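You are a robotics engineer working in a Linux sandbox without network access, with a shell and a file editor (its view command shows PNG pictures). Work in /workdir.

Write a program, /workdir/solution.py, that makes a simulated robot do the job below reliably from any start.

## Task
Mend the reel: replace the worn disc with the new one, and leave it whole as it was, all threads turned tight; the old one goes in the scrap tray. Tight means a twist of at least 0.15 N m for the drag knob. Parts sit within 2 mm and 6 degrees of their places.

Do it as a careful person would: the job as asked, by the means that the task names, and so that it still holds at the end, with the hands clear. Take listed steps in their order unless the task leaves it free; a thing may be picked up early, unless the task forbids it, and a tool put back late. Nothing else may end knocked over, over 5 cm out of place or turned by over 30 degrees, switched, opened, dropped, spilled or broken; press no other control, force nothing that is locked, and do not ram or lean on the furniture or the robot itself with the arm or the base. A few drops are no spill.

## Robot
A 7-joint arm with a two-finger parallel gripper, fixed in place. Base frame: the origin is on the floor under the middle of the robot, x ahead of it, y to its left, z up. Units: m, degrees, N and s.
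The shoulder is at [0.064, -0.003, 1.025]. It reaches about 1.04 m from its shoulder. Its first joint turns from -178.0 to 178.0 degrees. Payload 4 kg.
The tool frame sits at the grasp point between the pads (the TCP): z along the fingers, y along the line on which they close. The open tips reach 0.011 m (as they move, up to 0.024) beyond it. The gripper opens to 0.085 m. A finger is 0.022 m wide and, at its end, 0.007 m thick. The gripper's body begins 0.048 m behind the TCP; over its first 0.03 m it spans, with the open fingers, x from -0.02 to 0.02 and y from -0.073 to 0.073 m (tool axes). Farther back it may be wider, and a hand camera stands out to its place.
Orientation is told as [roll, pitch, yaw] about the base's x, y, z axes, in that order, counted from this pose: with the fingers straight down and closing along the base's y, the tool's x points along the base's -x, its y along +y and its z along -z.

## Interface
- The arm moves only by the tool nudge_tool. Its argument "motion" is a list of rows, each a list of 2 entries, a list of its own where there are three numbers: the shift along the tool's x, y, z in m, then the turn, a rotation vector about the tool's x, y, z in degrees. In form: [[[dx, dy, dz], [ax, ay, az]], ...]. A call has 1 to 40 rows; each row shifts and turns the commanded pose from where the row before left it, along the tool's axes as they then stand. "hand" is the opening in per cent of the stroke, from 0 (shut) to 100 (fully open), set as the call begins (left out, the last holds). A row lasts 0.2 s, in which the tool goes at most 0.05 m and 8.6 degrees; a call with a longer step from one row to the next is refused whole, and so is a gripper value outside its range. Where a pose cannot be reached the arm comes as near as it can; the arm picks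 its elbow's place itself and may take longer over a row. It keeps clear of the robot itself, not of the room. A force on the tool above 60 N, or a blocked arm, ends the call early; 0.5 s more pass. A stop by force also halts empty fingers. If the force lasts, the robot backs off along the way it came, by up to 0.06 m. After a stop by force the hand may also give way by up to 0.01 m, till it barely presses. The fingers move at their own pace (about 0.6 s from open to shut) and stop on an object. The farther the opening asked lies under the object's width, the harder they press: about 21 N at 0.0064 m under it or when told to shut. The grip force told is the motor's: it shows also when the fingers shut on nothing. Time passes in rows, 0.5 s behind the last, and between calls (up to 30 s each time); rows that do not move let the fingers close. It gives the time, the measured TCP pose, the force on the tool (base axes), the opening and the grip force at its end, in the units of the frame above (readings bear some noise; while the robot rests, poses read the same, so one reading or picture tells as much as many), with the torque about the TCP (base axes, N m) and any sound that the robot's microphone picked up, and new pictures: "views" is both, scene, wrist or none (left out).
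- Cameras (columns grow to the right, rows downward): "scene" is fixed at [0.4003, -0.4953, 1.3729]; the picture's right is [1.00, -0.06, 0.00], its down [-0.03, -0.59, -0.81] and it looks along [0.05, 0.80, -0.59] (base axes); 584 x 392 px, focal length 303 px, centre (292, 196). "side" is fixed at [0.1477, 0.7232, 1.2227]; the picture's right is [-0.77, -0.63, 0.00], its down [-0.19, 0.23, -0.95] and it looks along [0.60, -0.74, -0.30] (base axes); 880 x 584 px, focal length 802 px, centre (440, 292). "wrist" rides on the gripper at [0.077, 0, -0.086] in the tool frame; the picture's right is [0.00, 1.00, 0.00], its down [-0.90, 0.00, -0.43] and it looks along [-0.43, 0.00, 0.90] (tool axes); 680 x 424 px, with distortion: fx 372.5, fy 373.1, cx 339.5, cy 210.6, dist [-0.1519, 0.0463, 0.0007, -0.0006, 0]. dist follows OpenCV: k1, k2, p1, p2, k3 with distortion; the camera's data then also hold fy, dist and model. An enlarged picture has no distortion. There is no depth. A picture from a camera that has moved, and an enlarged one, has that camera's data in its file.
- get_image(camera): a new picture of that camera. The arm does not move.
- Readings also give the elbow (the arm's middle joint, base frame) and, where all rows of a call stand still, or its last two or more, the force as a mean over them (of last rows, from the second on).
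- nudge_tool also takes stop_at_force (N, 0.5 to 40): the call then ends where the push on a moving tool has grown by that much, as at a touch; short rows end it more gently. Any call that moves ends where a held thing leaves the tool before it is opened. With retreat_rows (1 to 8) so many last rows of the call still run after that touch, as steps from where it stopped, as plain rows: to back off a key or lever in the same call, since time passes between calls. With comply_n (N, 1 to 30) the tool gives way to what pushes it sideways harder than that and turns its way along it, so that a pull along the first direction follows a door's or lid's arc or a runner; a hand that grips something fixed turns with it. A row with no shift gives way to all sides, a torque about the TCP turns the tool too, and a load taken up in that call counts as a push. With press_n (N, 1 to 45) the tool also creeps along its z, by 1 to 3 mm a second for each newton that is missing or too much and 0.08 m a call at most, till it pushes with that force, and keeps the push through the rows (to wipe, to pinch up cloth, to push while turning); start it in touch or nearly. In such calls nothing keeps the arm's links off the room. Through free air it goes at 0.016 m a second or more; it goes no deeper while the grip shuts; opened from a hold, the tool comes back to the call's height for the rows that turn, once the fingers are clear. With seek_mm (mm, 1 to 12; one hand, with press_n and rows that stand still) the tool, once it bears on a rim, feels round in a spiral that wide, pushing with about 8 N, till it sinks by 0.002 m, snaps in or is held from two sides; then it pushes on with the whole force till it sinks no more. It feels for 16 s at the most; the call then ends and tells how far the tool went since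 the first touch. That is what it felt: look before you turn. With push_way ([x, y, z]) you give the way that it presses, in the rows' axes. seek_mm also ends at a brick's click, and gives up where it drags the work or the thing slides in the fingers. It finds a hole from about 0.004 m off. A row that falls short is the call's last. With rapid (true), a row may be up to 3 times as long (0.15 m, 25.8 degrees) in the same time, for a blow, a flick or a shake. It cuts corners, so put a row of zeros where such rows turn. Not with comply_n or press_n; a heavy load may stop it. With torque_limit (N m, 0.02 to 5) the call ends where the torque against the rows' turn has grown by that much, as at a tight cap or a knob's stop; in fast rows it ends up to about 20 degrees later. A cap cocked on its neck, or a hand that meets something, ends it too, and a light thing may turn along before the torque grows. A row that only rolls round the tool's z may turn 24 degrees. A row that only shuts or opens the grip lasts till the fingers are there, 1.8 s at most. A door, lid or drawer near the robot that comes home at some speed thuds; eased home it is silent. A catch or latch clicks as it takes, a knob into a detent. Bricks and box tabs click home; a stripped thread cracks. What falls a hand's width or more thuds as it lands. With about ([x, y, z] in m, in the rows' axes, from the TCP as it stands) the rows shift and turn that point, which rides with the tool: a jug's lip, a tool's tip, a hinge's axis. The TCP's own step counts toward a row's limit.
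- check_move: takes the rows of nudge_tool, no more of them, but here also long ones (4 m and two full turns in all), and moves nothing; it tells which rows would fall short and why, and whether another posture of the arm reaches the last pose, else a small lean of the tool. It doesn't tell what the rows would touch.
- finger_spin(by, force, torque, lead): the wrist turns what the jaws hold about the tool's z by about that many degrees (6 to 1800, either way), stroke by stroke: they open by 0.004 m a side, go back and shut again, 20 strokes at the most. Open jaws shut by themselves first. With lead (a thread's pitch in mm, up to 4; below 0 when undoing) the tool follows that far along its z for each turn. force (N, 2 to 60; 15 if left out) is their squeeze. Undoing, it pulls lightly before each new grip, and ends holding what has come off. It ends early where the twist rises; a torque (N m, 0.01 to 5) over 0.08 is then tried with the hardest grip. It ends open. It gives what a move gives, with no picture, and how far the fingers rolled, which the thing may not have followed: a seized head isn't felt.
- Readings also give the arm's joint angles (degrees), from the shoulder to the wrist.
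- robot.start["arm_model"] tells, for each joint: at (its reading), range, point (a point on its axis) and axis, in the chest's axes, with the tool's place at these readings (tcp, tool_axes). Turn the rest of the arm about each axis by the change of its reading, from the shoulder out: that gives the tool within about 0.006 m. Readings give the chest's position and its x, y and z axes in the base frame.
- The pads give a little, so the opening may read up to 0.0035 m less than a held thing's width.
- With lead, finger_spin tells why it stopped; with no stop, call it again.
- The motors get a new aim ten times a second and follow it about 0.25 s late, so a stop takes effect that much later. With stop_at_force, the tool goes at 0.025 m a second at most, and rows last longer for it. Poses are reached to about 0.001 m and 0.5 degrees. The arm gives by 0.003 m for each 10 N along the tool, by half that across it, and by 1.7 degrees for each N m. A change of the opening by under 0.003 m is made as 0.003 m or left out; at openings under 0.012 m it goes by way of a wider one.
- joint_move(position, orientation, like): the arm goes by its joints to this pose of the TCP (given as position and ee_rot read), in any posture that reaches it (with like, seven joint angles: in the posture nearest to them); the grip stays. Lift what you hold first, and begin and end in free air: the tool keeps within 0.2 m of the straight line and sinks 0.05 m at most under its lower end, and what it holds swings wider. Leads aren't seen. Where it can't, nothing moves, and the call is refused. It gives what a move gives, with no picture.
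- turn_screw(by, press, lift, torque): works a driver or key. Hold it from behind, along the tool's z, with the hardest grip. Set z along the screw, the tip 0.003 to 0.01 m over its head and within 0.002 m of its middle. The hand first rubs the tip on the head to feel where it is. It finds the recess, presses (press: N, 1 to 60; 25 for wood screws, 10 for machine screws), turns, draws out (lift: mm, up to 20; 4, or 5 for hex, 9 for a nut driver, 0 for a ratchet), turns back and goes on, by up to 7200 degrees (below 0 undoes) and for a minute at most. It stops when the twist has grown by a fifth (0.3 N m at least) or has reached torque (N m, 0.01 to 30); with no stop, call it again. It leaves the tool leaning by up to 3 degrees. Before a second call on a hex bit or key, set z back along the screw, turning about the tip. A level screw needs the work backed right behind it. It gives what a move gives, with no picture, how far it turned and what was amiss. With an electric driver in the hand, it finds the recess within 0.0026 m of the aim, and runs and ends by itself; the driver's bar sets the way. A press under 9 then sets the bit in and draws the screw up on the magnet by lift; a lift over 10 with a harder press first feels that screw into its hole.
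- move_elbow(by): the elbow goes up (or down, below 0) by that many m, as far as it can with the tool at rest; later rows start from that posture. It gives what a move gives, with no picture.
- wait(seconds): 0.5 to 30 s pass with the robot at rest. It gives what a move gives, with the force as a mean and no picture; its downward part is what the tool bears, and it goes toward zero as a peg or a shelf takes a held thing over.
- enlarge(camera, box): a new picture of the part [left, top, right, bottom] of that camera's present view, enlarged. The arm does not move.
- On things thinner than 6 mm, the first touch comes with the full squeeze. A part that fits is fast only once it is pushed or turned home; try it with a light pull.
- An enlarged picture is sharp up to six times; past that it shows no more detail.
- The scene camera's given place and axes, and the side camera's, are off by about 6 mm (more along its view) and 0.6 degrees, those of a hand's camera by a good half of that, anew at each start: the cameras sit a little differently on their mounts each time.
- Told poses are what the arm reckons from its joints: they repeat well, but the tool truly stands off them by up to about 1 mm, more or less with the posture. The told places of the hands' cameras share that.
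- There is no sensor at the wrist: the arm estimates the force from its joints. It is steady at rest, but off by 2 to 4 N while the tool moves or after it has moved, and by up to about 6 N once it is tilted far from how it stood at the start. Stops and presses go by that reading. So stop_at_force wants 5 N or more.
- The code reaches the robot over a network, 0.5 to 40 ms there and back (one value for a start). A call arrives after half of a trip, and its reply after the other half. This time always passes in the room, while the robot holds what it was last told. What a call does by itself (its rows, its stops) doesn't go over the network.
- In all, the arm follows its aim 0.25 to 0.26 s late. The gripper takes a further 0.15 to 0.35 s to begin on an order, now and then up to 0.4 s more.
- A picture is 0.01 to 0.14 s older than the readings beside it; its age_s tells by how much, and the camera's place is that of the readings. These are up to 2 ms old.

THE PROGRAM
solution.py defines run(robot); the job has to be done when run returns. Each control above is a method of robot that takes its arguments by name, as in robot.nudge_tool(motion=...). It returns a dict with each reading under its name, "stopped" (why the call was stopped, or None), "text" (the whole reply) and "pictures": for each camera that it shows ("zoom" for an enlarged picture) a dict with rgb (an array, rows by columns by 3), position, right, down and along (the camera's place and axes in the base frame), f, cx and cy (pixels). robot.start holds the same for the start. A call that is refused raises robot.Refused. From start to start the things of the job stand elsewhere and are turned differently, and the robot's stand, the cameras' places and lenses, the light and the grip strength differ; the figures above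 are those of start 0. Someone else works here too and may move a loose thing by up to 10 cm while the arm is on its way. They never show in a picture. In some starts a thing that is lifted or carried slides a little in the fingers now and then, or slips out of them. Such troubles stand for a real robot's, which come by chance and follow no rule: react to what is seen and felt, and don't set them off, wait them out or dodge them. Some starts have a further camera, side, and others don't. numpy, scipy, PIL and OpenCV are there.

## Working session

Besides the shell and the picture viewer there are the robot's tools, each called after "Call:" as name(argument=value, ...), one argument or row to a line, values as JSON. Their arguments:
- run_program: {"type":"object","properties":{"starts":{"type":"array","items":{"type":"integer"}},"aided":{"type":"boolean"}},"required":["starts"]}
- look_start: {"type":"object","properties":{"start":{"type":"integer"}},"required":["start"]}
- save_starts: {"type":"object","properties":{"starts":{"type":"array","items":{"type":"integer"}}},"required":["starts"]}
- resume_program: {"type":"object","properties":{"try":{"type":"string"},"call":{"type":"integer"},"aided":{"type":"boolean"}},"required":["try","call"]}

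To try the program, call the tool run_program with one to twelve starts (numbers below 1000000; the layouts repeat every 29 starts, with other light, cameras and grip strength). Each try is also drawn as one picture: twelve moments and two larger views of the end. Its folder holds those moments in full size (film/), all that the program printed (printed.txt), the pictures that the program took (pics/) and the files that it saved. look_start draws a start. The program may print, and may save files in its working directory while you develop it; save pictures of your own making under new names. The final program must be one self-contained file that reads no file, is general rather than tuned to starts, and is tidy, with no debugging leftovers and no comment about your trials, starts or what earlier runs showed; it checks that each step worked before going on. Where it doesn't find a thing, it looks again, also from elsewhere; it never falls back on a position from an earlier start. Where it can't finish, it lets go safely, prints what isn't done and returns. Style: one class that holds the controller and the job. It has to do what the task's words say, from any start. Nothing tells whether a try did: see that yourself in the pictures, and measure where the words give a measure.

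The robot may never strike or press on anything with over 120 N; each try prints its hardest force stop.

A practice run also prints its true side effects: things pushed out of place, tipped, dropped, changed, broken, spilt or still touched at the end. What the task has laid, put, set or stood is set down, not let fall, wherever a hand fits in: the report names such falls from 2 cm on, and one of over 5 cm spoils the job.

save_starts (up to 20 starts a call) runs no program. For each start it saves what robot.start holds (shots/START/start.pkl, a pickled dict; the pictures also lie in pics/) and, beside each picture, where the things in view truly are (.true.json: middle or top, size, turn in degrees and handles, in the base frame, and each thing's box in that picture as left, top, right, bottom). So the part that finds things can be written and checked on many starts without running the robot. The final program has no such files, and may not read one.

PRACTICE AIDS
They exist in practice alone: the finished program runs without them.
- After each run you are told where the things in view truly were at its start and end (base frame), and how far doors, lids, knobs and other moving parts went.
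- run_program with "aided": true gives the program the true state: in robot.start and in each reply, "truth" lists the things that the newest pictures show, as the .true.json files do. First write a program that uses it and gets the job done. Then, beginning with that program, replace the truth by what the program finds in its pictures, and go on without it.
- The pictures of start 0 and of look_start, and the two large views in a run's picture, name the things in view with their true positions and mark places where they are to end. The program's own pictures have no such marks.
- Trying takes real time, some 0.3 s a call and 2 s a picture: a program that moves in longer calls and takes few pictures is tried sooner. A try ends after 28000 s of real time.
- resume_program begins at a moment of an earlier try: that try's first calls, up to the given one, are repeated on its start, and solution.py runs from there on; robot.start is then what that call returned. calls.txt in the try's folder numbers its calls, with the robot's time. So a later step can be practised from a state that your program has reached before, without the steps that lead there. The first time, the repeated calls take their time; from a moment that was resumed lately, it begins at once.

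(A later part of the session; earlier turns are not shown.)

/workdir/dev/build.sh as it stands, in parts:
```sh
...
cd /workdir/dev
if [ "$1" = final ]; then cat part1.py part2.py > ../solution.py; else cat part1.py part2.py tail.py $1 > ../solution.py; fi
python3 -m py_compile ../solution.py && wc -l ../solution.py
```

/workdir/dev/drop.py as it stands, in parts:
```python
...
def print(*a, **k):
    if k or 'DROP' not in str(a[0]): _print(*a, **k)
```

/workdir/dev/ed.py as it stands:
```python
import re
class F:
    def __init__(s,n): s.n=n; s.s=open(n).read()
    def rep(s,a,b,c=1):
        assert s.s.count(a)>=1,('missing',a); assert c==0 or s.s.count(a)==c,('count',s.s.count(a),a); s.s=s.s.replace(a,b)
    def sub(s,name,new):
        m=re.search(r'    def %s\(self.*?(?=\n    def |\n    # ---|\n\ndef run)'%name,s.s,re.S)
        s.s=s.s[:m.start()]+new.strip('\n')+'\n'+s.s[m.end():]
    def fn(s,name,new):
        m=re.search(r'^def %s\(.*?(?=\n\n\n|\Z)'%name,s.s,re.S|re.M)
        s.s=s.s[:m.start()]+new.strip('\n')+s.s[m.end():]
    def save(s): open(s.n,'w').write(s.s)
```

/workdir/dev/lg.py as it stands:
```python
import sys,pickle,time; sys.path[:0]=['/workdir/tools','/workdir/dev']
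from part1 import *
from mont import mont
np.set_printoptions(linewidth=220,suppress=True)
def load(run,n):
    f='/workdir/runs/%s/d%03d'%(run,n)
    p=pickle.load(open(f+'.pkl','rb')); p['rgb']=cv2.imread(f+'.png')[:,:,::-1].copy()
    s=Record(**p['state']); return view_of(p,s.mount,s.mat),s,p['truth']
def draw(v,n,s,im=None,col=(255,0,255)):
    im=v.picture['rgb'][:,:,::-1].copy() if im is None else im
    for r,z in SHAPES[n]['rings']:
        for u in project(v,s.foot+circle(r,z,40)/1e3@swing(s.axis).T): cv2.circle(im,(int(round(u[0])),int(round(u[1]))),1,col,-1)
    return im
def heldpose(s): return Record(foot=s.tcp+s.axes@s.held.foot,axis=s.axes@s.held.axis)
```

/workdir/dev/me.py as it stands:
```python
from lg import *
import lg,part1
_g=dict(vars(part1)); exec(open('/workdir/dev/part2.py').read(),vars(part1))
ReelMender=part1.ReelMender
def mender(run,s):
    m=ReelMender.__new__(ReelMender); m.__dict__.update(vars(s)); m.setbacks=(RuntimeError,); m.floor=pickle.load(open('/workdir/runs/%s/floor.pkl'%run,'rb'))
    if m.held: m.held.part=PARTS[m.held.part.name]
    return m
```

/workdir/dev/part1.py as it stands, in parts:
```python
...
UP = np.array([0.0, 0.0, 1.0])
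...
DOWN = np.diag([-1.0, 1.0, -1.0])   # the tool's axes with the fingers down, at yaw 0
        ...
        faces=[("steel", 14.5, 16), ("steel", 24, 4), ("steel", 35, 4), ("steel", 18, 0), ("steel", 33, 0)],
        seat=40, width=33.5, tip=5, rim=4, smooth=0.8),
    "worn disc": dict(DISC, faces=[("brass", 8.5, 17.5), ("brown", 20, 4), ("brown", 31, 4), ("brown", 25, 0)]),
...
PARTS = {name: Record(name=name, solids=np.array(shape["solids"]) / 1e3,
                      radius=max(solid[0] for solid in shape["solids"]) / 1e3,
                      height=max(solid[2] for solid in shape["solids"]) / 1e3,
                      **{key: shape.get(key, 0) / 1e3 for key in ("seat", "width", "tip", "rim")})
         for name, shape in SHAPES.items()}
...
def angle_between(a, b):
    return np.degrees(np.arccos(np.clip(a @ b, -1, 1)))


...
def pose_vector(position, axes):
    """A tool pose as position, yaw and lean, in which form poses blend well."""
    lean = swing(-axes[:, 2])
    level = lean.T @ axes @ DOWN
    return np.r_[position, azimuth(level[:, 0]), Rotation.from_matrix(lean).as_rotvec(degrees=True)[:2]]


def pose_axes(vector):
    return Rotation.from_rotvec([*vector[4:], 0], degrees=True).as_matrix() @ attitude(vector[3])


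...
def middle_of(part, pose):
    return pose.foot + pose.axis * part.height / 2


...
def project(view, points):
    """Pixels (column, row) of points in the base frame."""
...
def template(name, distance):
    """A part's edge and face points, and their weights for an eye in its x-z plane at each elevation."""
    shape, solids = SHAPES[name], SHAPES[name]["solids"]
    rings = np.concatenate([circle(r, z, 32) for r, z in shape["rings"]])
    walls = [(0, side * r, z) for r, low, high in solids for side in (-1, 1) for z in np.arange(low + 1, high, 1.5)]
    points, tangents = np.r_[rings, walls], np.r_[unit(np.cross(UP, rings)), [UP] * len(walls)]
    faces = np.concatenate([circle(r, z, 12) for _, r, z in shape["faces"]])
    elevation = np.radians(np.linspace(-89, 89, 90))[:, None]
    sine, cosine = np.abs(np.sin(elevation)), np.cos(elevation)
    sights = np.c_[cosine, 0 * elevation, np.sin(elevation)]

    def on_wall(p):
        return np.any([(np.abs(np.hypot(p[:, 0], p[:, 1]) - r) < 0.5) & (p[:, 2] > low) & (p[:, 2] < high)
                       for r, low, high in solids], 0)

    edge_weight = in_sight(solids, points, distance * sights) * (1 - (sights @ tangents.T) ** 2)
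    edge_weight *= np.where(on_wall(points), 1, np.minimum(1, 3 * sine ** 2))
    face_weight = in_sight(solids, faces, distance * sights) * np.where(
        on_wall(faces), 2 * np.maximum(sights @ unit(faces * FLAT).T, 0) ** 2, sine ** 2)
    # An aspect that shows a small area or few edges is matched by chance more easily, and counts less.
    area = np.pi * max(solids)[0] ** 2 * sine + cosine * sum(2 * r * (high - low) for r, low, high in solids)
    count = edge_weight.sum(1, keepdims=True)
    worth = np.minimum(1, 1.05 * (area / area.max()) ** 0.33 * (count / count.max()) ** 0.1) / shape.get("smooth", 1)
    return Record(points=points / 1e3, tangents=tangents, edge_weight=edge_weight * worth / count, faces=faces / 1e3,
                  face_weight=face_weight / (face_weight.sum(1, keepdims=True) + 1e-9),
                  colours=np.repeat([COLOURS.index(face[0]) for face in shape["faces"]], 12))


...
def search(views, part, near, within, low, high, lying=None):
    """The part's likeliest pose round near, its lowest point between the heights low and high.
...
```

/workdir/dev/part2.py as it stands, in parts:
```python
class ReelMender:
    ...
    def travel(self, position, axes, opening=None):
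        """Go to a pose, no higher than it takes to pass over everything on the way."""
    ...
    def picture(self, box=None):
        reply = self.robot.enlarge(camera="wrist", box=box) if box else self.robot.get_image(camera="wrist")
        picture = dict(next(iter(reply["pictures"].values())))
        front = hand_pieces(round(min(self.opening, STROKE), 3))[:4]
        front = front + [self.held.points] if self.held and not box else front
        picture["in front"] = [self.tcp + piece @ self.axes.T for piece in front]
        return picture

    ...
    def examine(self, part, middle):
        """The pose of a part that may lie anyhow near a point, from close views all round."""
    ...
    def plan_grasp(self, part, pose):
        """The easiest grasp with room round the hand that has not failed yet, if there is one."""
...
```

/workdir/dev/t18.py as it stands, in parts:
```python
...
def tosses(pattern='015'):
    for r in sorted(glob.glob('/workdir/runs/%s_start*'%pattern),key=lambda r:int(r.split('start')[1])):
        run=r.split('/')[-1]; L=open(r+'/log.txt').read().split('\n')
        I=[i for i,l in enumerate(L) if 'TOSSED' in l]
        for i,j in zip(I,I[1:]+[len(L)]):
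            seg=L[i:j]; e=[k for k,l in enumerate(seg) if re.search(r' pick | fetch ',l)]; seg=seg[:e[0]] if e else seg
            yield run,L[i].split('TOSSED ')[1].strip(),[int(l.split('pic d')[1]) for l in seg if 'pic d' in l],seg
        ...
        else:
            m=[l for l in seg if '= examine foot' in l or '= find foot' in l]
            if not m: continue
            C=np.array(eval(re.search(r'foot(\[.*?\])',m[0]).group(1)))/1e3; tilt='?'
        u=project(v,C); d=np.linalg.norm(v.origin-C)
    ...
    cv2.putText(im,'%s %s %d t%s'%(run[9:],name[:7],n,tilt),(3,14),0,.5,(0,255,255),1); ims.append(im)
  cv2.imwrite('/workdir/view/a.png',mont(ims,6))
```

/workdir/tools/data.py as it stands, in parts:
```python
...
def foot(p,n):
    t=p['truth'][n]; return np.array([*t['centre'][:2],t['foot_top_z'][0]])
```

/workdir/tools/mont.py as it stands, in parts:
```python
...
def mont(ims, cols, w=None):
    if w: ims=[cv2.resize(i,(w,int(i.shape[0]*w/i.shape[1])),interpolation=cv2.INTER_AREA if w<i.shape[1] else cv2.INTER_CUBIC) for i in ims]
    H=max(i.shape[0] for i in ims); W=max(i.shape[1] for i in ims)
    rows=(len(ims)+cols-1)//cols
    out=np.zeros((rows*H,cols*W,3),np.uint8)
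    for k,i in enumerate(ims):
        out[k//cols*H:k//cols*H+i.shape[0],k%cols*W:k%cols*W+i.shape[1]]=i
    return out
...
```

Call:
run_program(
  starts=[0,1,2,3,4,5,6,7],
  aided=true,
)

```text
start 0: the program ran to its end; ended at 722 s after 241 calls; force stops 0; side effects: fr disc worn was dropped, not set down; picture: runs/016_start0/film.png
truly, at the start (base frame, m): new disc middle [0.646, 0.012, 0.739], turned -160.0 degrees; line spool middle [0.71, 0.15, 0.804], turned -90.0 degrees; drag collar middle [0.71, 0.15, 0.828], turned -90.0 degrees; drag knob middle [0.71, 0.15, 0.843], turned -90.0 degrees; scrap tray top [0.687, -0.12, 0.734], turned 177.0 degrees
truly, at the end (base frame, m): 
ok line spool t344 tilts [(0, 0)]
  sb the arm did not get where it should
ok line spool t455 tilts [(179, 180), (0, 0)]
  sb the fingers missed the ratchet plate
ok ratchet plate t529 tilts [(160, 0), (0, 0)]
  sb the ratchet plate slipped from the fingers
ok ratchet plate t608 tilts [(180, 180), (0, 0)]
  sb there is no room for the worn disc
  sb there is no room for the worn disc
FAILED worn disc t722 tilts [(180, 180), (180, None)]

start 1: the program ran to its end; ended at 703 s after 249 calls; force stops 0; side effects: none; picture: runs/016_start1/film.png
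truly, at the start (base frame, m): new disc middle [0.678, 0.027, 0.739], turned -80.0 degrees; ratchet plate middle [0.61, 0.2, 0.778], turned -90.0 degrees; line spool middle [0.61, 0.2, 0.804], turned -90.0 degrees; drag collar middle [0.61, 0.2, 0.828], turned -90.0 degrees; drag knob middle [0.61, 0.2, 0.843], turned -90.0 degrees; scrap tray top [0.68, -0.13, 0.734], turned -90.0 degrees
truly, at the end (base frame, m): 
ok line spool t363 tilts [(155, 156), (0, 0)]
ok line spool t423 tilts [(156, 156), (0, 0)]
  sb there is no room for the ratchet plate
  sb there is no room for the ratchet plate
FAILED ratchet plate t535 tilts [(180, None), (180, 180)]
ok worn disc t614 tilts [(24, 24), (0, 0)]
  sb there is no room for the worn disc
  sb there is no room for the worn disc
FAILED worn disc t703 tilts [(180, None), (180, 180)]

start 2: the program ran to its end; ended at 1150 s after 357 calls; force stops 0; side effects: none; picture: runs/016_start2/film.png
truly, at the start (base frame, m): new disc middle [0.697, -0.062, 0.739], turned -86.0 degrees; line spool middle [0.66, 0.15, 0.804], turned -90.0 degrees; drag collar middle [0.66, 0.15, 0.828], turned -90.0 degrees; drag knob middle [0.66, 0.15, 0.843], turned -90.0 degrees; scrap tray top [0.73, -0.18, 0.734], turned -90.0 degrees
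truly, at the end (base frame, m): new disc middle [0.702, -0.062, 0.739], turned -84.0 degrees; ratchet plate middle [0.584, -0.04, 0.738], turned 36.0 degrees; line spool middle [0.507, 0.384, 0.756], turned 22.0 degrees; drag collar middle [0.599, 0.31, 0.736], turned -79.0 degrees; drag knob middle [0.511, 0.2, 0.739], turned -84.0 degrees; worn disc middle [0.568, -0.255, 0.739], turned 37.0 degrees; scrap tray top [0.737, -0.191, 0.734], turned -87.0 degrees; scrap tray middle [0.737, -0.191, 0.741], turned -87.0 degrees; fishing vest box middle [0.8, -0.445, 0.76], turned -88.0 degrees
ok line spool t387 tilts [(158, 160), (0, 0)]
ok line spool t679 tilts [(90, 90), (0, 0)]
  sb the ratchet plate slipped from the fingers
ok ratchet plate t828 tilts [(180, 180), (180, 180), (0, 0)]
  sb the fingers missed the ratchet plate
  sb the ratchet plate slipped from the fingers
FAILED ratchet plate t990 tilts [(180, 4), (173, 4), (0, 0)]
  sb the worn disc slipped from the fingers
ok worn disc t1076 tilts [(0, 0)]
  sb the arm did not get where it should
ok worn disc t1150 tilts [(180, None), (0, 0)]

start 3: the program ran to its end; ended at 703 s after 221 calls; force stops 0; side effects: fr disc worn was dropped, not set down; picture: runs/016_start3/film.png
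truly, at the start (base frame, m): new disc middle [0.492, -0.04, 0.739], turned -54.0 degrees; ratchet plate middle [0.56, 0.15, 0.778], turned -90.0 degrees; line spool middle [0.56, 0.15, 0.804], turned -90.0 degrees; drag collar middle [0.56, 0.15, 0.828], turned -90.0 degrees; drag knob middle [0.56, 0.15, 0.843], turned -90.0 degrees; scrap tray top [0.63, -0.18, 0.734], turned -90.0 degrees; scrap tray middle [0.63, -0.18, 0.741], turned -90.0 degrees; fishing vest box middle [0.7, -0.445, 0.76], turned -88.0 degrees
truly, at the end (base frame, m): new disc middle [0.492, -0.04, 0.739], turned -54.0 degrees; ratchet plate middle [0.513, 0.266, 0.754], turned -99.0 degrees; line spool middle [0.589, 0.325, 0.756], turned -95.0 degrees; drag collar middle [0.62, -0.01, 0.736], turned -108.0 degrees; drag knob middle [0.501, 0.316, 0.739], turned 114.0 degrees; worn disc middle [0.4, 0.189, 0.739], turned 136.0 degrees; scrap tray top [0.63, -0.18, 0.734], turned -90.0 degrees; leaflet middle [0.843, 0.153, 0.863], turned -82.0 degrees
ok line spool t331 tilts [(0, 0)]
ok line spool t409 tilts [(174, 180), (0, 0)]
  sb the fingers missed the ratchet plate
  sb the fingers missed the ratchet plate
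  sb the fingers missed the ratchet plate
FAILED ratchet plate t549 tilts [(164, 16), (162, 27)]
ok worn disc t624 tilts [(0, 0)]
ok worn disc t703 tilts [(41, 41), (0, 0)]

start 4: the program ran to its end; ended at 1649 s after 517 calls; force stops 0; side effects: none; picture: runs/016_start4/film.png
truly, at the start (base frame, m): new disc middle [0.703, -0.091, 0.739], turned 8.0 degrees; ratchet plate middle [0.71, 0.1, 0.778], turned -90.0 degrees; line spool middle [0.71, 0.1, 0.804], turned -90.0 degrees; drag collar middle [0.71, 0.1, 0.828], turned -90.0 degrees; drag knob middle [0.71, 0.1, 0.843], turned -90.0 degrees; scrap tray top [0.78, -0.23, 0.734], turned -90.0 degrees
truly, at the end (base frame, m): new disc middle [0.703, -0.091, 0.739], turned 8.0 degrees; ratchet plate middle [0.6, 0.143, 0.753], turned -163.0 degrees; line spool middle [0.854, 0.427, 0.78], turned -126.0 degrees; drag collar middle [0.56, 0.01, 0.736], turned -98.0 degrees; drag knob middle [0.551, 0.15, 0.739], turned -88.0 degrees; worn disc middle [0.692, 0.085, 0.801], turned -57.0 degrees; scrap tray top [0.78, -0.23, 0.734], turned -90.0 degrees
ok line spool t351 tilts [(0, 0)]
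  sb the line spool is nowhere to be seen
  sb the line spool is nowhere to be seen
FAILED line spool t864 tilts []
ok ratchet plate t909 tilts [(0, 0)]
  sb the fingers missed the ratchet plate
  sb the fingers missed the ratchet plate
FAILED ratchet plate t1042 tilts [(170, 26), (170, 25)]
ok worn disc t1122 tilts [(33, 33), (0, 0)]
  sb the worn disc is nowhere to be seen
  sb the worn disc is nowhere to be seen
FAILED worn disc t1649 tilts []

start 5: the program ran to its end; ended at 783 s after 274 calls; force stops 0; side effects: none; picture: runs/016_start5/film.png
truly, at the start (base frame, m): new disc middle [0.548, 0.052, 0.739], turned 128.0 degrees; line spool middle [0.66, 0.2, 0.804], turned -90.0 degrees; drag collar middle [0.66, 0.2, 0.828], turned -90.0 degrees; drag knob middle [0.66, 0.2, 0.843], turned -90.0 degrees; scrap tray top [0.73, -0.13, 0.734], turned -90.0 degrees
truly, at the end (base frame, m): new disc middle [0.548, 0.052, 0.739], turned 128.0 degrees; ratchet plate middle [0.553, 0.254, 0.754], turned 29.0 degrees; line spool middle [0.709, 0.04, 0.756], turned 93.0 degrees; drag collar middle [0.612, 0.359, 0.736], turned -75.0 degrees; drag knob middle [0.505, 0.24, 0.739], turned -82.0 degrees; worn disc middle [0.52, 0.14, 0.739], turned -66.0 degrees; scrap tray top [0.743, -0.145, 0.734], turned -90.0 degrees; scrap tray middle [0.743, -0.145, 0.741], turned -90.0 degrees
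ok line spool t464 tilts [(158, 156), (0, 0)]
  sb the fingers missed the line spool
ok line spool t533 tilts [(18, 19), (0, 0)]
ok ratchet plate t571 tilts [(0, 0)]
  sb the fingers missed the ratchet plate
  sb the fingers missed the ratchet plate
FAILED ratchet plate t648 tilts [(163, 27), (170, 27)]
ok worn disc t729 tilts [(33, 34), (0, 0)]
ok worn disc t783 tilts [(26, 27), (0, 0)]

start 6: the program ran to its end; ended at 1155 s after 350 calls; force stops 0; side effects: none; picture: runs/016_start6/film.png
truly, at the start (base frame, m): new disc middle [0.745, -0.08, 0.739], turned -140.0 degrees; line spool middle [0.71, 0.1, 0.804], turned -90.0 degrees; drag collar middle [0.71, 0.1, 0.828], turned -90.0 degrees; drag knob middle [0.71, 0.1, 0.843], turned -90.0 degrees; scrap tray top [0.78, -0.23, 0.734], turned -90.0 degrees
truly, at the end (base frame, m): new disc middle [0.745, -0.08, 0.739], turned -140.0 degrees; ratchet plate middle [0.65, -0.069, 0.738], turned 11.0 degrees; line spool middle [0.579, 0.119, 0.785], turned -56.0 degrees; drag collar middle [0.66, 0.27, 0.736], turned -76.0 degrees; drag knob middle [0.545, 0.156, 0.739], turned -89.0 degrees; worn disc middle [0.571, -0.01, 0.739], turned 10.0 degrees; scrap tray top [0.78, -0.23, 0.734], turned -90.0 degrees; scrap tray middle [0.78, -0.23, 0.741], turned -90.0 degrees
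  sb the arm did not get where it should
  sb the arm did not get where it should
FAILED line spool t861 tilts [(76, 76), (77, 76)]
ok ratchet plate t943 tilts [(20, 20), (0, 0)]
ok ratchet plate t1012 tilts [(165, 180), (0, 0)]
ok worn disc t1099 tilts [(32, 31), (0, 0)]
ok worn disc t1155 tilts [(1, 0), (0, 0)]

start 7: the program ran to its end; ended at 2010 s after 599 calls; force stops 0; side effects: fr spool on the floor; picture: runs/016_start7/film.png
truly, at the start (base frame, m): new disc middle [0.648, -0.071, 0.739], turned -28.0 degrees; ratchet plate middle [0.71, 0.1, 0.778], turned -90.0 degrees; line spool middle [0.71, 0.1, 0.804], turned -90.0 degrees; drag collar middle [0.71, 0.1, 0.828], turned -90.0 degrees; drag knob middle [0.71, 0.1, 0.843], turned -90.0 degrees; worn disc middle [0.71, 0.1, 0.775], turned -90.0 degrees; scrap tray top [0.78, -0.23, 0.734], turned -90.0 degrees
truly, at the end (base frame, m): new disc middle [0.648, -0.071, 0.739], turned -28.0 degrees; ratchet plate middle [0.68, 0.074, 0.78], turned -47.0 degrees; line spool middle [0.424, 0.089, 0.027], turned -26.0 degrees; drag collar middle [0.66, 0.27, 0.736], turned -75.0 degrees; drag knob middle [0.55, 0.149, 0.739], turned -89.0 degrees; worn disc middle [0.71, 0.1, 0.775], turned -89.0 degrees; scrap tray top [0.78, -0.23, 0.734], turned -90.0 degrees; leaflet middle [0.985, 0.137, 0.863], turned -104.0 degrees; scrap tray middle [0.78, -0.23, 0.741], turned -90.0 degrees
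  sb the line spool is nowhere to be seen
  sb the line spool is nowhere to be seen
FAILED line spool t795 tilts []
  sb the ratchet plate is nowhere to be seen
  sb the ratchet plate is nowhere to be seen
FAILED ratchet plate t1314 tilts []
  sb the fingers met something on the way to the worn disc
  sb the worn disc is nowhere to be seen
  sb the arm did not get where it should
FAILED plain worn disc
```

```bash
cd /workdir/dev; cat > t24.py <<'E'
from t18 import *
ims=[]
for run,name,ns,seg in tosses('016'):
    if name!='ratchet plate': continue
    ex=[k for k,l in enumerate(seg) if '= examine' in l]
    if not ex: continue
    ns=[int(l.split('pic d')[1]) for l in seg[:ex[-1]] if 'pic d' in l]
    l=seg[ex[-1]]; print(run,ns[-3:],l[8:170])
    C=np.array(eval(re.search(r'foot(\[.*?\])',l).group(1)))/1e3
    v,s,t=load(run,ns[-3]); u=project(v,C)
    im=cv2.resize(cv2.getRectSubPix(v.picture['rgb'][:,:,::-1].copy(),(240,240),(float(u[0]),float(u[1]))),(300,300),interpolation=cv2.INTER_CUBIC)
    cv2.putText(im,'%s %d %s'%(run[9:],ns[-3],re.search(r'tilt[\d.]+',l).group(0)),(3,14),0,.5,(0,255,255),1); ims.append(im)
cv2.imwrite('/workdir/view/a.png',mont(ims,4))
E
python3 t24.py
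```

```text
016_start0 [37, 38, 39]    = examine foot[577.5, 69.8, 743.8] tilt160.2 s0.86 TRUE [0.577, 0.071, 0.738] z[0.73, 0.746] tilt0 yaw-91.0
016_start0 [46, 47, 48]    = examine foot[491.3, 186.0, 745.6] tilt180.0 s0.82 TRUE [0.49, 0.187, 0.738] z[0.73, 0.746] tilt180 yaw-79.0
016_start1 [34, 35, 36]    = examine foot[496.1, 254.0, 745.4] tilt180.0 s0.85 TRUE [0.45, 0.3, 0.738] z[0.73, 0.746] tilt0 yaw-72.0 OLD
016_start2 [61, 62, 63]    = examine foot[633.2, -14.1, 743.9] tilt180.0 s0.93 TRUE [0.634, -0.013, 0.738] z[0.73, 0.746] tilt180 yaw44.0
016_start2 [76, 77, 78]    = examine foot[653.0, -84.8, 743.9] tilt180.0 s0.73 TRUE [0.655, -0.085, 0.741] z[0.729, 0.753] tilt4 yaw32.0
016_start3 [36, 37, 38]    = examine foot[516.7, 224.8, 784.1] tilt164.4 s0.83 TRUE [0.518, 0.223, 0.777] z[0.754, 0.8] tilt16 yaw-101.0
016_start4 [104, 105, 106]    = examine foot[603.6, 139.4, 759.1] tilt170.5 s0.69 TRUE [0.605, 0.139, 0.754] z[0.725, 0.784] tilt26 yaw-159.0
016_start5 [52, 53, 54]    = examine foot[554.9, 249.3, 758.6] tilt163.4 s0.60 TRUE [0.557, 0.25, 0.755] z[0.724, 0.786] tilt27 yaw28.0
016_start6 [89, 90, 91]    = examine foot[661.0, 60.4, 772.9] tilt20.0 s0.57 TRUE [0.658, 0.059, 0.781] z[0.754, 0.807] tilt20 yaw-89.0
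016_start6 [97, 98, 99]    = examine foot[574.4, -36.2, 743.0] tilt164.9 s0.91 TRUE [0.575, -0.036, 0.738] z[0.73, 0.746] tilt180 yaw-55.0
016_start7 [189, 190, 191]    = examine foot[330.8, 268.0, 729.6] tilt0.0 s0.06 TRUE [0.71, 0.1, 0.775] z[0.766, 0.783] tilt0 yaw-89.0
```

View /workdir/view/a.png

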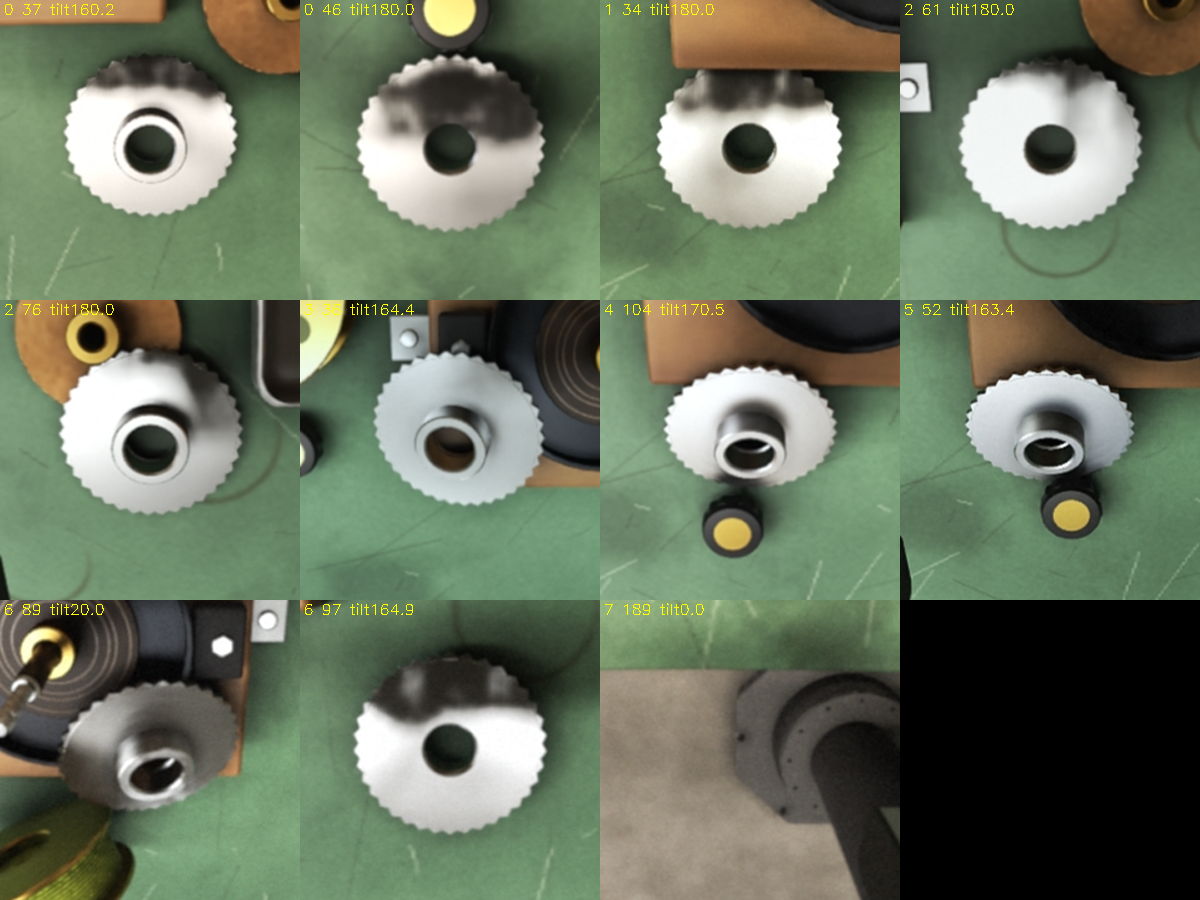

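```bash
cd /workdir/dev; python3 - <<'E'
from ed import *
f=F('part1.py')
f.rep("rim=4, smooth=0.8)","rim=4, gain=(0.85, 1.25))")
f.rep(""" / shape.get("smooth", 1)""",""" * np.where(elevation < 0, *shape.get("gain", (1, 1)))""")
f.save()
E
cat > t25.py <<'E'
from t18 import *
want=sys.argv[1]
for run,name,ns,seg in list(tosses('015'))+list(tosses('016')):
    if name!=want: continue
    ex=[k for k,l in enumerate(seg) if '= examine' in l]
    if not ex: continue
    st=[k for k,l in enumerate(seg) if re.search(r'[^=] examine ',l)]
    k=int(np.argmax([float(re.search(r' s(-?[\d.]+)',seg[e]).group(1)) for e in ex]))
    ns=[int(l.split('pic d')[1]) for l in seg[st[k]:ex[k]] if 'pic d' in l]
    V=[load(run,n) for n in ns]; s=V[-1][1]; m=mender(run,s); part=PARTS[name]; m.failed=[]
    mid=np.array(eval(re.search(r'examine .*? (\[.*?\])',seg[st[k]]).group(1)))/1e3
    it=iter([x[0] for x in V[-3:]]); m.look_at=lambda *a: next(it)
    try: p=m.examine(part,mid)
    except StopIteration: continue
    g=m.plan_grasp(part,p); T=[x[2][name] for x in V if name in x[2]]
    print(run,'s%.2f tilt%.0f'%(p.score,angle_between(p.axis,UP)),np.round(middle_of(part,p)*1e3),'TRUE',(T[-1]['centre'],T[-1]['tilt']) if T else '',
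       g and 'w%.0f o%.0f c%.0f %s'%(g.width*1e3,g.opening*1e3,g.cost,np.round(pose_vector(g.position,g.axes)[3:])),flush=True)
E
(OMP_NUM_THREADS=1 timeout 550 python3 t25.py 'ratchet plate' > /tmp/a0.txt 2>&1 & OMP_NUM_THREADS=1 timeout 550 python3 t25.py 'worn disc' > /tmp/a1.txt 2>&1; wait); cat /tmp/a0.txt /tmp/a1.txt | cut -c1-200
```

```text
015_start9 s0.61 tilt180 [622. -70. 738.] TRUE  w4 o18 c123 [110.  19. -53.]
015_start10 s0.63 tilt180 [637.  -6. 738.] TRUE ([0.636, -0.005, 0.738], 180) w4 o18 c122 [170.  55. -10.]
015_start11 s0.56 tilt158 [ 604. -221.  740.] TRUE ([0.602, -0.223, 0.742], 165) w4 o20 c105 [145. -49.  14.]
015_start12 s0.44 tilt0 [660. 151. 781.] TRUE  w34 o48 c0 [-166.    0.    0.]
015_start13 s0.61 tilt180 [695.  31. 738.] TRUE  w4 o18 c122 [150.  48. -28.]
015_start14 s0.64 tilt180 [634.  16. 738.] TRUE ([0.634, 0.016, 0.738], 180) w4 o18 c122 [170.  55. -10.]
015_start15 s0.63 tilt180 [550.  -4. 738.] TRUE ([0.55, -0.004, 0.738], 180) w4 o18 c122 [170.  55. -10.]
016_start0 s0.73 tilt0 [578.  70. 738.] TRUE ([0.577, 0.071, 0.738], 0) w34 o48 c0 [-172.    0.    0.]
016_start0 s0.56 tilt180 [491. 186. 738.] TRUE ([0.49, 0.187, 0.738], 180) w4 o18 c122 [-170.   55.   10.]
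016_start1 s0.58 tilt180 [496. 254. 737.] TRUE  w4 o18 c123 [170.  55. -10.]
016_start2 s0.63 tilt180 [633. -14. 736.] TRUE ([0.634, -0.013, 0.738], 180) w4 o18 c122 [170.  55. -10.]
016_start2 s0.64 tilt3 [655. -85. 740.] TRUE ([0.655, -0.085, 0.741], 4) w34 o48 c1 [168.   1.  -3.]
016_start3 s0.80 tilt16 [518. 223. 778.] TRUE ([0.518, 0.223, 0.777], 16) w34 o48 c7 [-158.  -13.  -10.]
016_start4 s0.78 tilt26 [605. 139. 754.] TRUE ([0.605, 0.139, 0.754], 26) w34 o48 c11 [-134.    0.  -26.]
016_start5 s0.59 tilt26 [557. 250. 753.] TRUE ([0.557, 0.25, 0.755], 27) w34 o48 c11 [-151.   -1.  -26.]
016_start6 s0.57 tilt20 [659.  59. 780.] TRUE ([0.658, 0.059, 0.781], 20) w34 o48 c9 [143.  12. -16.]
016_start6 s0.54 tilt180 [575. -37. 738.] TRUE ([0.575, -0.036, 0.738], 180) w4 o18 c121 [170.  55. -10.]
Traceback (most recent call last):
  File "/workdir/dev/t25.py", line 8, in <module>
    k=int(np.argmax([float(re.search(r' s(-?[\d.]+)',seg[e]).group(1)) for e in ex]))
                           ^^^^^^^^^^^^^^^^^^^^^^^^^^^^^^^^^^^^^^^
AttributeError: 'NoneType' object has no attribute 'group'
015_start8 s0.86 tilt26 [605. 319. 753.] TRUE ([0.605, 0.319, 0.753], 26) w22 o36 c16 [-135.  -22.   -4.]
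015_start8 s0.88 tilt1 [625. 230. 784.] TRUE ([0.625, 0.23, 0.785], 0) w22 o36 c1 [-173.   -0.    1.]
Traceback (most recent call last):
  File "/workdir/dev/t25.py", line 8, in <module>
    k=int(np.argmax([float(re.search(r' s(-?[\d.]+)',seg[e]).group(1)) for e in ex]))
                           ^^^^^^^^^^^^^^^^^^^^^^^^^^^^^^^^^^^^^^^
AttributeError: 'NoneType' object has no attribute 'group'
```

```bash
cd /workdir/runs; for r in 0 2 6; do echo == $r; grep -n -B9 '!! \(pick\|park\) .*did not get' 016_start$r/log.txt | cut -c1-210 | head -34; done; echo; grep -n -B14 -A12 'no room' 016_start1/log.txt | cut -c1-200 | head -50
```

```text
== 0
223- 414.5   pick line spool foot[489.5, 62.4, 784.1] tilt179.1 s0.64 h-96
224- 414.5     = plan_grasp grasp [472.4, 99.5, 777.9] yl[-155.0, -51.0, -23.0] w33 o56 c114 
225- 427.8       #104 [459.8, 126.7, 778.4] [56, -1, -156] o56.8 F [0.0, 0.9, 2.5] j3 28 j7 -50 
226- 429.6       #105 [472.2, 99.1, 777.7] [55, -1, -155] o56.8 F [0.7, 1.2, 1.7] j3 30 j7 -50 
227- 430.7       #106 [471.9, 98.7, 780.5] [56, 0, -155] o43.1 F [-0.6, 1.3, 7.7] j3 30 j7 -50 
228- 431.8       #107 [472.6, 98.5, 791.0] [56, 0, -155] o36.7 F [0.3, -0.5, 4.2] j3 30 j7 -49 
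229- 431.8   park
230- 431.8     = parking_spot [590.6, -281.7, 729.6] 
231- 439.2       #108 [545.8, -253.9, 824.4] [-50, 0, 62] o31.9 F [1.5, 1.3, 2.7] j3 -8 j7 97 
232: 439.2   !! park RuntimeError('the arm did not get where it should')
== 2
768-1105.8     = plan_grasp grasp [478.4, 168.7, 756.6] yl[-150.0, -48.0, -28.0] w4 o20 c117 
769-1125.4       #345 [468.8, 183.6, 786.7] [27, 38, 159] o19.2 F [0.4, -0.3, 2.5] j3 -42 j7 44 
770-1127.9       #346 [463.9, 194.6, 756.2] [56, 0, -150] o19.2 F [0.4, 1.1, 3.7] j3 -40 j7 98 
771-1129.7       #347 [478.4, 168.1, 756.6] [56, 0, -150] o19.2 F [0.0, 1.0, 3.3] j3 -40 j7 99 
772-1130.8       #348 [479.3, 166.8, 762.3] [57, 0, -150] o7.7 F [-0.1, -2.2, 12.9] j3 -40 j7 99 
773-1131.9       #349 [479.4, 167.2, 771.4] [57, 0, -150] o4.3 F [2.2, -1.7, 6.7] j3 -40 j7 99 
774-1131.9   park
775-1131.9     = parking_spot [579.0, -262.0, 727.9] 
776-1137.5       #350 [538.9, -240.2, 784.6] [-49, 0, 64] o4.1 F [-1.9, 1.0, 1.2] j3 -47 j7 -41 
777:1137.5   !! park RuntimeError('the arm did not get where it should')
== 6
314- 587.6     = spot_lying foot[710.4, 100.1, 729.7] tilt0.0 s0.00 
315- 587.6     examine line spool [570.8, 874.5, 775.6]
316- 587.6     = examine view TRUE [0.579, 0.119, 0.785] z[0.709, 0.861] tilt76 yaw-56.0
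317- 598.5       #139 [500.9, -284.5, 1152.4] [9, 14, -179] o85.2 F [-0.4, 2.6, -0.5] j3 45 j7 46 
318- 601.4       #140 [500.4, -499.9, 1153.8] [16, 14, -178] o85.2 F [-0.2, 1.1, -0.5] j3 42 j7 61 
319- 601.4   = find foot[603.7, 130.5, 778.5] tilt76.4 s0.44 h61 TRUE [0.579, 0.119, 0.785] z[0.709, 0.861] tilt76 yaw-56.0
320- 601.4   pick line spool foot[603.7, 130.5, 778.5] tilt76.4 s0.44 h61
321- 601.4     = plan_grasp grasp [599.0, 123.4, 836.5] yl[114.0, 3.0, 3.0] w33 o48 c83 
322- 609.3       #141 [606.6, 122.5, 861.6] [2, -4, 114] o48.4 F [-0.8, -0.2, 0.6] j3 53 j7 -47 
323: 609.3   !! pick RuntimeError('the arm did not get where it should')
--
489- 837.7     = spot_lying foot[710.4, 100.1, 729.7] tilt0.0 s0.00 
490- 837.7     examine line spool [571.1, 865.5, 788.7]
491- 837.7     = examine view TRUE [0.579, 0.119, 0.785] z[0.709, 0.861] tilt76 yaw-56.0
492- 848.4       #206 [503.5, -300.1, 1157.2] [10, 15, -179] o85.2 F [0.4, 1.5, 0.0] j3 58 j7 52 
493- 850.9       #207 [503.5, -500.7, 1156.7] [16, 14, -178] o85.2 F [0.1, 1.6, 0.8] j3 51 j7 63 
494- 850.9   = find foot[604.1, 129.9, 779.0] tilt76.6 s0.44 h-117 TRUE [0.579, 0.119, 0.785] z[0.709, 0.861] tilt76 yaw-56.0
495- 850.9   pick line spool foot[604.1, 129.9, 779.0] tilt76.6 s0.44 h-117
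496- 850.9     = plan_grasp grasp [611.2, 105.8, 835.1] yl[112.0, 17.0, 22.0] w33 o47 c92 
497- 858.6       #208 [626.2, 95.3, 858.5] [15, -23, 108] o47.3 F [-0.9, -2.4, 0.9] j3 49 j7 -52 
498: 858.6   !! pick RuntimeError('the arm did not get where it should')

301- 475.6       = spot_lying foot[495.8, 254.3, 743.4] tilt161.9 s0.95 
302- 475.6       = spot_lying foot[495.8, 254.4, 743.2] tilt160.0 s0.94 
303- 475.6       . refine foot[496.1, 254.0, 745.4] tilt180.0 s0.85
304- 475.6       = spot_on_spindle foot[610.2, 199.4, 767.8] tilt0.0 s0.03 
305- 475.6       = spot_on_bench foot[496.1, 254.2, 729.4] tilt0.0 s0.47 
306- 475.6     = examine foot[496.1, 254.0, 745.4] tilt180.0 s0.85 TRUE [0.45, 0.3, 0.738] z[0.73, 0.746] tilt0 yaw-72.0 OLD
307- 475.6   = find foot[496.1, 254.0, 745.4] tilt180.0 s0.85 TRUE [0.45, 0.3, 0.738] z[0.73, 0.746] tilt0 yaw-72.0 OLD
308- 475.6   pick ratchet plate foot[496.1, 254.0, 745.4] tilt180.0 s0.85
309- 475.6     = plan_grasp grasp [487.7, 206.1, 757.3] yl[170.0, 55.0, -10.0] w4 o18 c123 
310- 489.9       #145 [482.9, 176.0, 757.7] [-56, 0, 170] o18.1 F [-0.9, 0.7, 0.2] j3 45 j7 83 
311- 491.9       #146 [487.3, 206.6, 757.0] [-56, 0, 170] o17.7 F [-1.3, -1.4, 1.4] j3 43 j7 79 
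312- 493.0       #147 [487.9, 207.5, 760.3] [-56, 0, 170] o6.8 F [-1.1, -0.2, 4.7] j3 43 j7 79 
313- 494.1       #148 [487.7, 208.1, 770.2] [-56, 0, 170] o4.7 F [-1.3, 1.2, 3.0] j3 44 j7 78 
314- 494.1   park
315: 494.1     !! parking_spot RuntimeError('there is no room for the ratchet plate')
316: 494.1   !! park RuntimeError('there is no room for the ratchet plate')
317: 494.1 !! take_off RuntimeError('there is no room for the ratchet plate')
318- 494.1 let_go
319- 495.4     #149 [488.2, 206.7, 780.5] [-56, 0, 170] o3.2 F [-1.2, 0.6, 0.5] j3 45 j7 77 
320- 495.4   park
321: 495.4     !! parking_spot RuntimeError('there is no room for the ratchet plate')
322: 495.4   !! park RuntimeError('there is no room for the ratchet plate')
323- 496.7     #150 [487.8, 206.6, 779.6] [-56, 0, 170] o3.2 F [-1.7, -0.1, 1.6] j3 45 j7 78 STOP
324- 497.8     #151 [487.8, 206.5, 778.3] [-56, 0, 170] o16.7 F [-0.7, 0.0, -0.4] j3 45 j7 78 
325- 499.3     #152 [480.1, 165.4, 807.0] [-56, 0, 170] o16.7 F [-0.8, 0.8, -0.1] j3 49 j7 79 
326- 499.3 take_off ratchet plate
327- 499.3   find ratchet plate
328- 501.7       #153 [496.7, 252.1, 904.6] [0, 0, -180] o85.1 F [1.2, -0.5, 0.0] j3 78 j7 12 
329- 501.7       #154 pic d037
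330- 501.7     = spot_on_spindle foot[610.2, 199.4, 807.7] tilt0.0 s0.00 
331- 501.7     = spot_on_bench foot[494.1, 239.2, 729.4] tilt0.0 s0.51 
332- 501.7     = spot_lying foot[494.2, 239.4, 745.3] tilt171.8 s1.01 
333- 501.7     = spot_lying foot[494.3, 239.0, 745.8] tilt171.4 s0.99 
334- 501.7     examine ratchet plate [494.1, 239.2, 737.4]
--
342- 512.0       = spot_lying foot[493.4, 239.2, 743.1] tilt167.8 s0.93 
343- 512.0       = spot_lying foot[493.4, 239.2, 743.0] tilt161.8 s0.94 
344- 512.0       . refine foot[493.8, 238.7, 745.4] tilt180.0 s0.88
345- 512.0       = spot_on_spindle foot[610.2, 199.4, 767.8] tilt0.0 s0.05 
346- 512.0       = spot_on_bench foot[493.8, 238.8, 729.4] tilt0.0 s0.47 
347- 512.0     = examine foot[493.8, 238.7, 745.4] tilt180.0 s0.88 TRUE [0.494, 0.239, 0.738] z[0.73, 0.746] tilt180 yaw-123.0
348- 512.0   = find foot[493.8, 238.7, 745.4] tilt180.0 s0.88 TRUE [0.494, 0.239, 0.738] z[0.73, 0.746] tilt180 yaw-123.0
349- 512.0   pick ratchet plate foot[493.8, 238.7, 745.4] tilt180.0 s0.88
350- 512.0     = plan_grasp grasp [493.8, 190.2, 757.3] yl[-180.0, 56.0, 0.0] w4 o18 c122 
351- 526.0       #161 [493.8, 159.7, 756.9] [-56, 0, -180] o18.1 F [-0.7, 1.5, 1.6] j3 38 j7 80 
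352- 528.0       #162 [493.7, 191.1, 756.9] [-56, 0, 180] o18.1 F [-0.7, -0.4, -0.2] j3 37 j7 79 
353- 528.9       #163 [494.3, 191.6, 760.9] [-57, 0, 180] o7.2 F [-1.9, 1.4, 5.1] j3 36 j7 79 
354- 530.0       #164 [494.4, 192.4, 771.5] [-56, 0, 180] o4.7 F [-1.6, 1.9, 3.3] j3 37 j7 78 
355- 530.0   park
356: 530.0     !! parking_spot RuntimeError('there is no room for the ratchet plate')
```

```bash
cd /workdir/runs; grep -n '^ *14[01]\b' 016_start6/calls.txt | cut -c1-400; sed -n 255,324p 016_start6/log.txt | grep -v 'spot_\|pic d' | cut -c1-190; cd ../dev; cat > t26.py <<'E'
from me import *
ims=[]
for r in (0,1,2,5):
    f=pickle.load(open('/workdir/runs/016_start%d/floor.pkl'%r,'rb'))
    im=np.zeros((201,201,3),np.uint8); im[...,1]=np.clip(f.room*2000,0,255); im[f.strange]=(0,0,255)
    ims.append(cv2.resize(im[::-1,::-1].copy(),(402,402),interpolation=0))
cv2.imwrite('/workdir/view/a.png',mont(ims,4))
E
python3 t26.py
```

```text
140:140 601.4 s nudge_tool
141:141 609.3 s nudge_tool
 492.7     examine line spool [737.3, 18.0, 794.2]
 500.6         #115 [737.5, 17.4, 919.1] [0, 2, 180] o85.2 F [1.3, 0.2, 1.7] j3 26 j7 6 
 503.2         #117 [737.3, 18.1, 920.9] [-2, 0, 120] o85.2 F [-0.4, 1.2, 1.6] j3 35 j7 -50 
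 507.5         #119 [737.6, 17.5, 919.6] [2, 1, -120] o85.2 F [-0.4, 0.3, -0.4] j3 17 j7 64 
 507.5       . refine foot[736.6, 67.9, 774.7] tilt180.0 s0.08
 507.5     = examine foot[716.2, 65.5, 859.0] tilt129.2 s0.12 h-149 TRUE [0.579, 0.119, 0.785] z[0.709, 0.861] tilt76 yaw-56.0
 521.4       #121 [420.5, 152.2, 1159.8] [-8, 20, 179] o85.2 F [0.2, 1.1, -0.4] j3 19 j7 -26 
 521.4     examine line spool [612.2, 134.5, 736.2]
 528.2         #123 [610.4, 135.3, 861.1] [0, 0, 180] o85.2 F [1.4, 0.2, 0.1] j3 24 j7 0 
 530.8         #125 [612.2, 134.1, 862.2] [0, 0, 120] o85.2 F [0.3, 0.1, 0.9] j3 39 j7 -51 
 535.9         #127 [611.9, 134.7, 861.1] [0, 0, -120] o85.2 F [0.1, -0.8, 1.6] j3 12 j7 53 
 535.9       . refine foot[585.8, 115.9, 774.7] tilt180.0 s0.13
 535.9     = examine foot[603.7, 130.5, 778.5] tilt76.4 s0.44 h61 TRUE [0.579, 0.119, 0.785] z[0.709, 0.861] tilt76 yaw-56.0
 554.9       #129 [418.9, -150.6, 1159.8] [9, 20, -178] o85.2 F [0.3, 1.7, -0.9] j3 33 j7 16 
 554.9     examine line spool [597.5, 96.2, 780.2]
 562.1         #131 [598.7, 95.9, 905.5] [0, 0, 180] o85.2 F [0.0, -1.4, 0.3] j3 22 j7 1 
 564.7         #133 [597.0, 96.4, 906.9] [0, 0, 120] o85.2 F [-0.1, 0.1, 1.3] j3 36 j7 -50 
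 568.9         #135 [597.1, 96.5, 906.1] [0, 0, -120] o85.2 F [-1.3, -0.7, 0.7] j3 8 j7 54 
 568.9       . refine foot[584.9, 121.7, 774.7] tilt180.0 s0.08
 568.9     = examine foot[604.7, 130.5, 780.1] tilt77.8 s0.37 h-120 TRUE [0.579, 0.119, 0.785] z[0.709, 0.861] tilt76 yaw-56.0
 587.6       #137 [501.1, 501.0, 1157.4] [-16, 14, 178] o85.2 F [-1.5, 0.4, -0.5] j3 21 j7 -42 
 587.6     examine line spool [570.8, 874.5, 775.6]
 587.6     = examine view TRUE [0.579, 0.119, 0.785] z[0.709, 0.861] tilt76 yaw-56.0
 598.5       #139 [500.9, -284.5, 1152.4] [9, 14, -179] o85.2 F [-0.4, 2.6, -0.5] j3 45 j7 46 
 601.4       #140 [500.4, -499.9, 1153.8] [16, 14, -178] o85.2 F [-0.2, 1.1, -0.5] j3 42 j7 61 
 601.4   = find foot[603.7, 130.5, 778.5] tilt76.4 s0.44 h61 TRUE [0.579, 0.119, 0.785] z[0.709, 0.861] tilt76 yaw-56.0
 601.4   pick line spool foot[603.7, 130.5, 778.5] tilt76.4 s0.44 h61
 601.4     = plan_grasp grasp [599.0, 123.4, 836.5] yl[114.0, 3.0, 3.0] w33 o48 c83 
 609.3       #141 [606.6, 122.5, 861.6] [2, -4, 114] o48.4 F [-0.8, -0.2, 0.6] j3 53 j7 -47 
 609.3   !! pick RuntimeError('the arm did not get where it should')
 609.3 !! take_off RuntimeError('the arm did not get where it should')
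```

View /workdir/view/a.png

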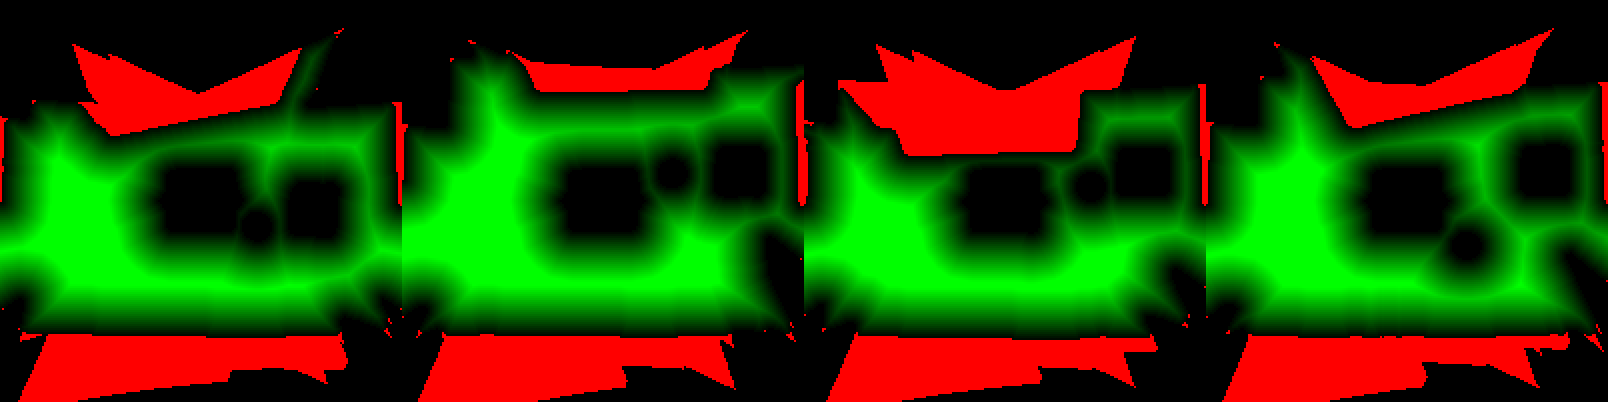

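```bash
cd /workdir/dev; grep -n 'pic d' ../runs/016_start6/log.txt | awk -F'#' '{print $2}' | awk '$1>133 && $1<143'; cat > t27.py <<'E'
from me import *
run='016_start6'
v,s,t=load(run,int(sys.argv[1])); m=mender(run,s); m.failed=[]
m.tcp=np.array([.5004,-.4999,1.1538]); m.axes=Rotation.from_euler('xyz',[16,14,-178],degrees=True).as_matrix()@DOWN; m.joints=[0,0,0,0,0,0,61]
def nudge(rows,opening=None,**k):
    p,A=m.tcp.copy(),m.axes.copy()
    for i,(d,r) in enumerate(rows):
        p=p+A@d; A=A@Rotation.from_rotvec(r,degrees=True).as_matrix(); print(i,np.round(p*1e3),np.round(np.linalg.norm(d)*1e3),np.round(np.linalg.norm(r),1))
    m.tcp=p
m.nudge=nudge
ax=pose_axes(np.array([0,0,0,114,3,3.]))
m.travel(np.array([.599,.1234,.8365])-0.055*ax[:,2],ax,0.048)
E
python3 t27.py $(grep '#136 pic' ../runs/016_start6/log.txt | sed 's/.*pic d0*//') | tail -12
```

```text
134 pic d048
136 pic d049
138 pic d050
22 [573. -54. 891.] 20.0 2.2
23 [577. -35. 891.] 20.0 2.2
24 [580. -15. 891.] 20.0 2.2
25 [583.   4. 891.] 20.0 2.2
26 [586.  24. 891.] 20.0 2.2
27 [589.  43. 914.] 30.0 2.2
28 [592.  62. 931.] 26.0 2.2
29 [596.  82. 931.] 20.0 2.2
30 [599. 101. 932.] 20.0 2.2
31 [602. 121. 932.] 20.0 2.2
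32 [602. 121. 912.] 20.0 0.0
33 [602. 121. 891.] 20.0 0.0
```

```bash
cd /workdir/dev; grep -c 'did not get' ../runs/01[0-5]*/log.txt | grep -v ':0'; cat >> t27.py <<'E'
m.tcp=np.array([.5004,-.4999,1.1538])
def nudge(rows,opening=None,**k):
    open('/workdir/solution.py','w').write('''
ROWS=%s
def run(robot):
    s=robot.start; print(s['position'],s['ee_rot'],s['joint angles'])
    print(robot.check_move(motion=ROWS)['text'][:600])
    o=robot.nudge_tool(motion=ROWS,hand=56); print(o['text'])
    o=robot.wait(seconds=2); print(o['position'])
'''%[[np.round(a,5).tolist(),np.round(b,3).tolist()] for a,b in rows])
    m.tcp=np.array([.599,.1234,.8365])-0.055*ax[:,2]
m.nudge=nudge
m.travel(np.array([.599,.1234,.8365])-0.055*ax[:,2],ax,0.048)
E
python3 t27.py 50 | head -14; cp /workdir/solution.py /tmp/probe.py
```

```text
../runs/012_start28/log.txt:2
../runs/013_start3/log.txt:9
../runs/013_start4/log.txt:8
0 [ 504. -481. 1130.] 31.0 2.2
1 [ 507. -461. 1107.] 31.0 2.2
2 [ 510. -442. 1083.] 31.0 2.2
3 [ 513. -422. 1059.] 31.0 2.2
4 [ 516. -403. 1036.] 31.0 2.2
5 [ 519. -384. 1012.] 31.0 2.2
6 [ 523. -364.  989.] 31.0 2.2
7 [ 526. -345.  965.] 31.0 2.2
8 [ 529. -325.  942.] 31.0 2.2
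9 [ 532. -306.  918.] 31.0 2.2
10 [ 535. -287.  894.] 31.0 2.2
11 [ 538. -267.  891.] 20.0 2.2
12 [ 542. -248.  891.] 20.0 2.2
13 [ 545. -228.  891.] 20.0 2.2
```

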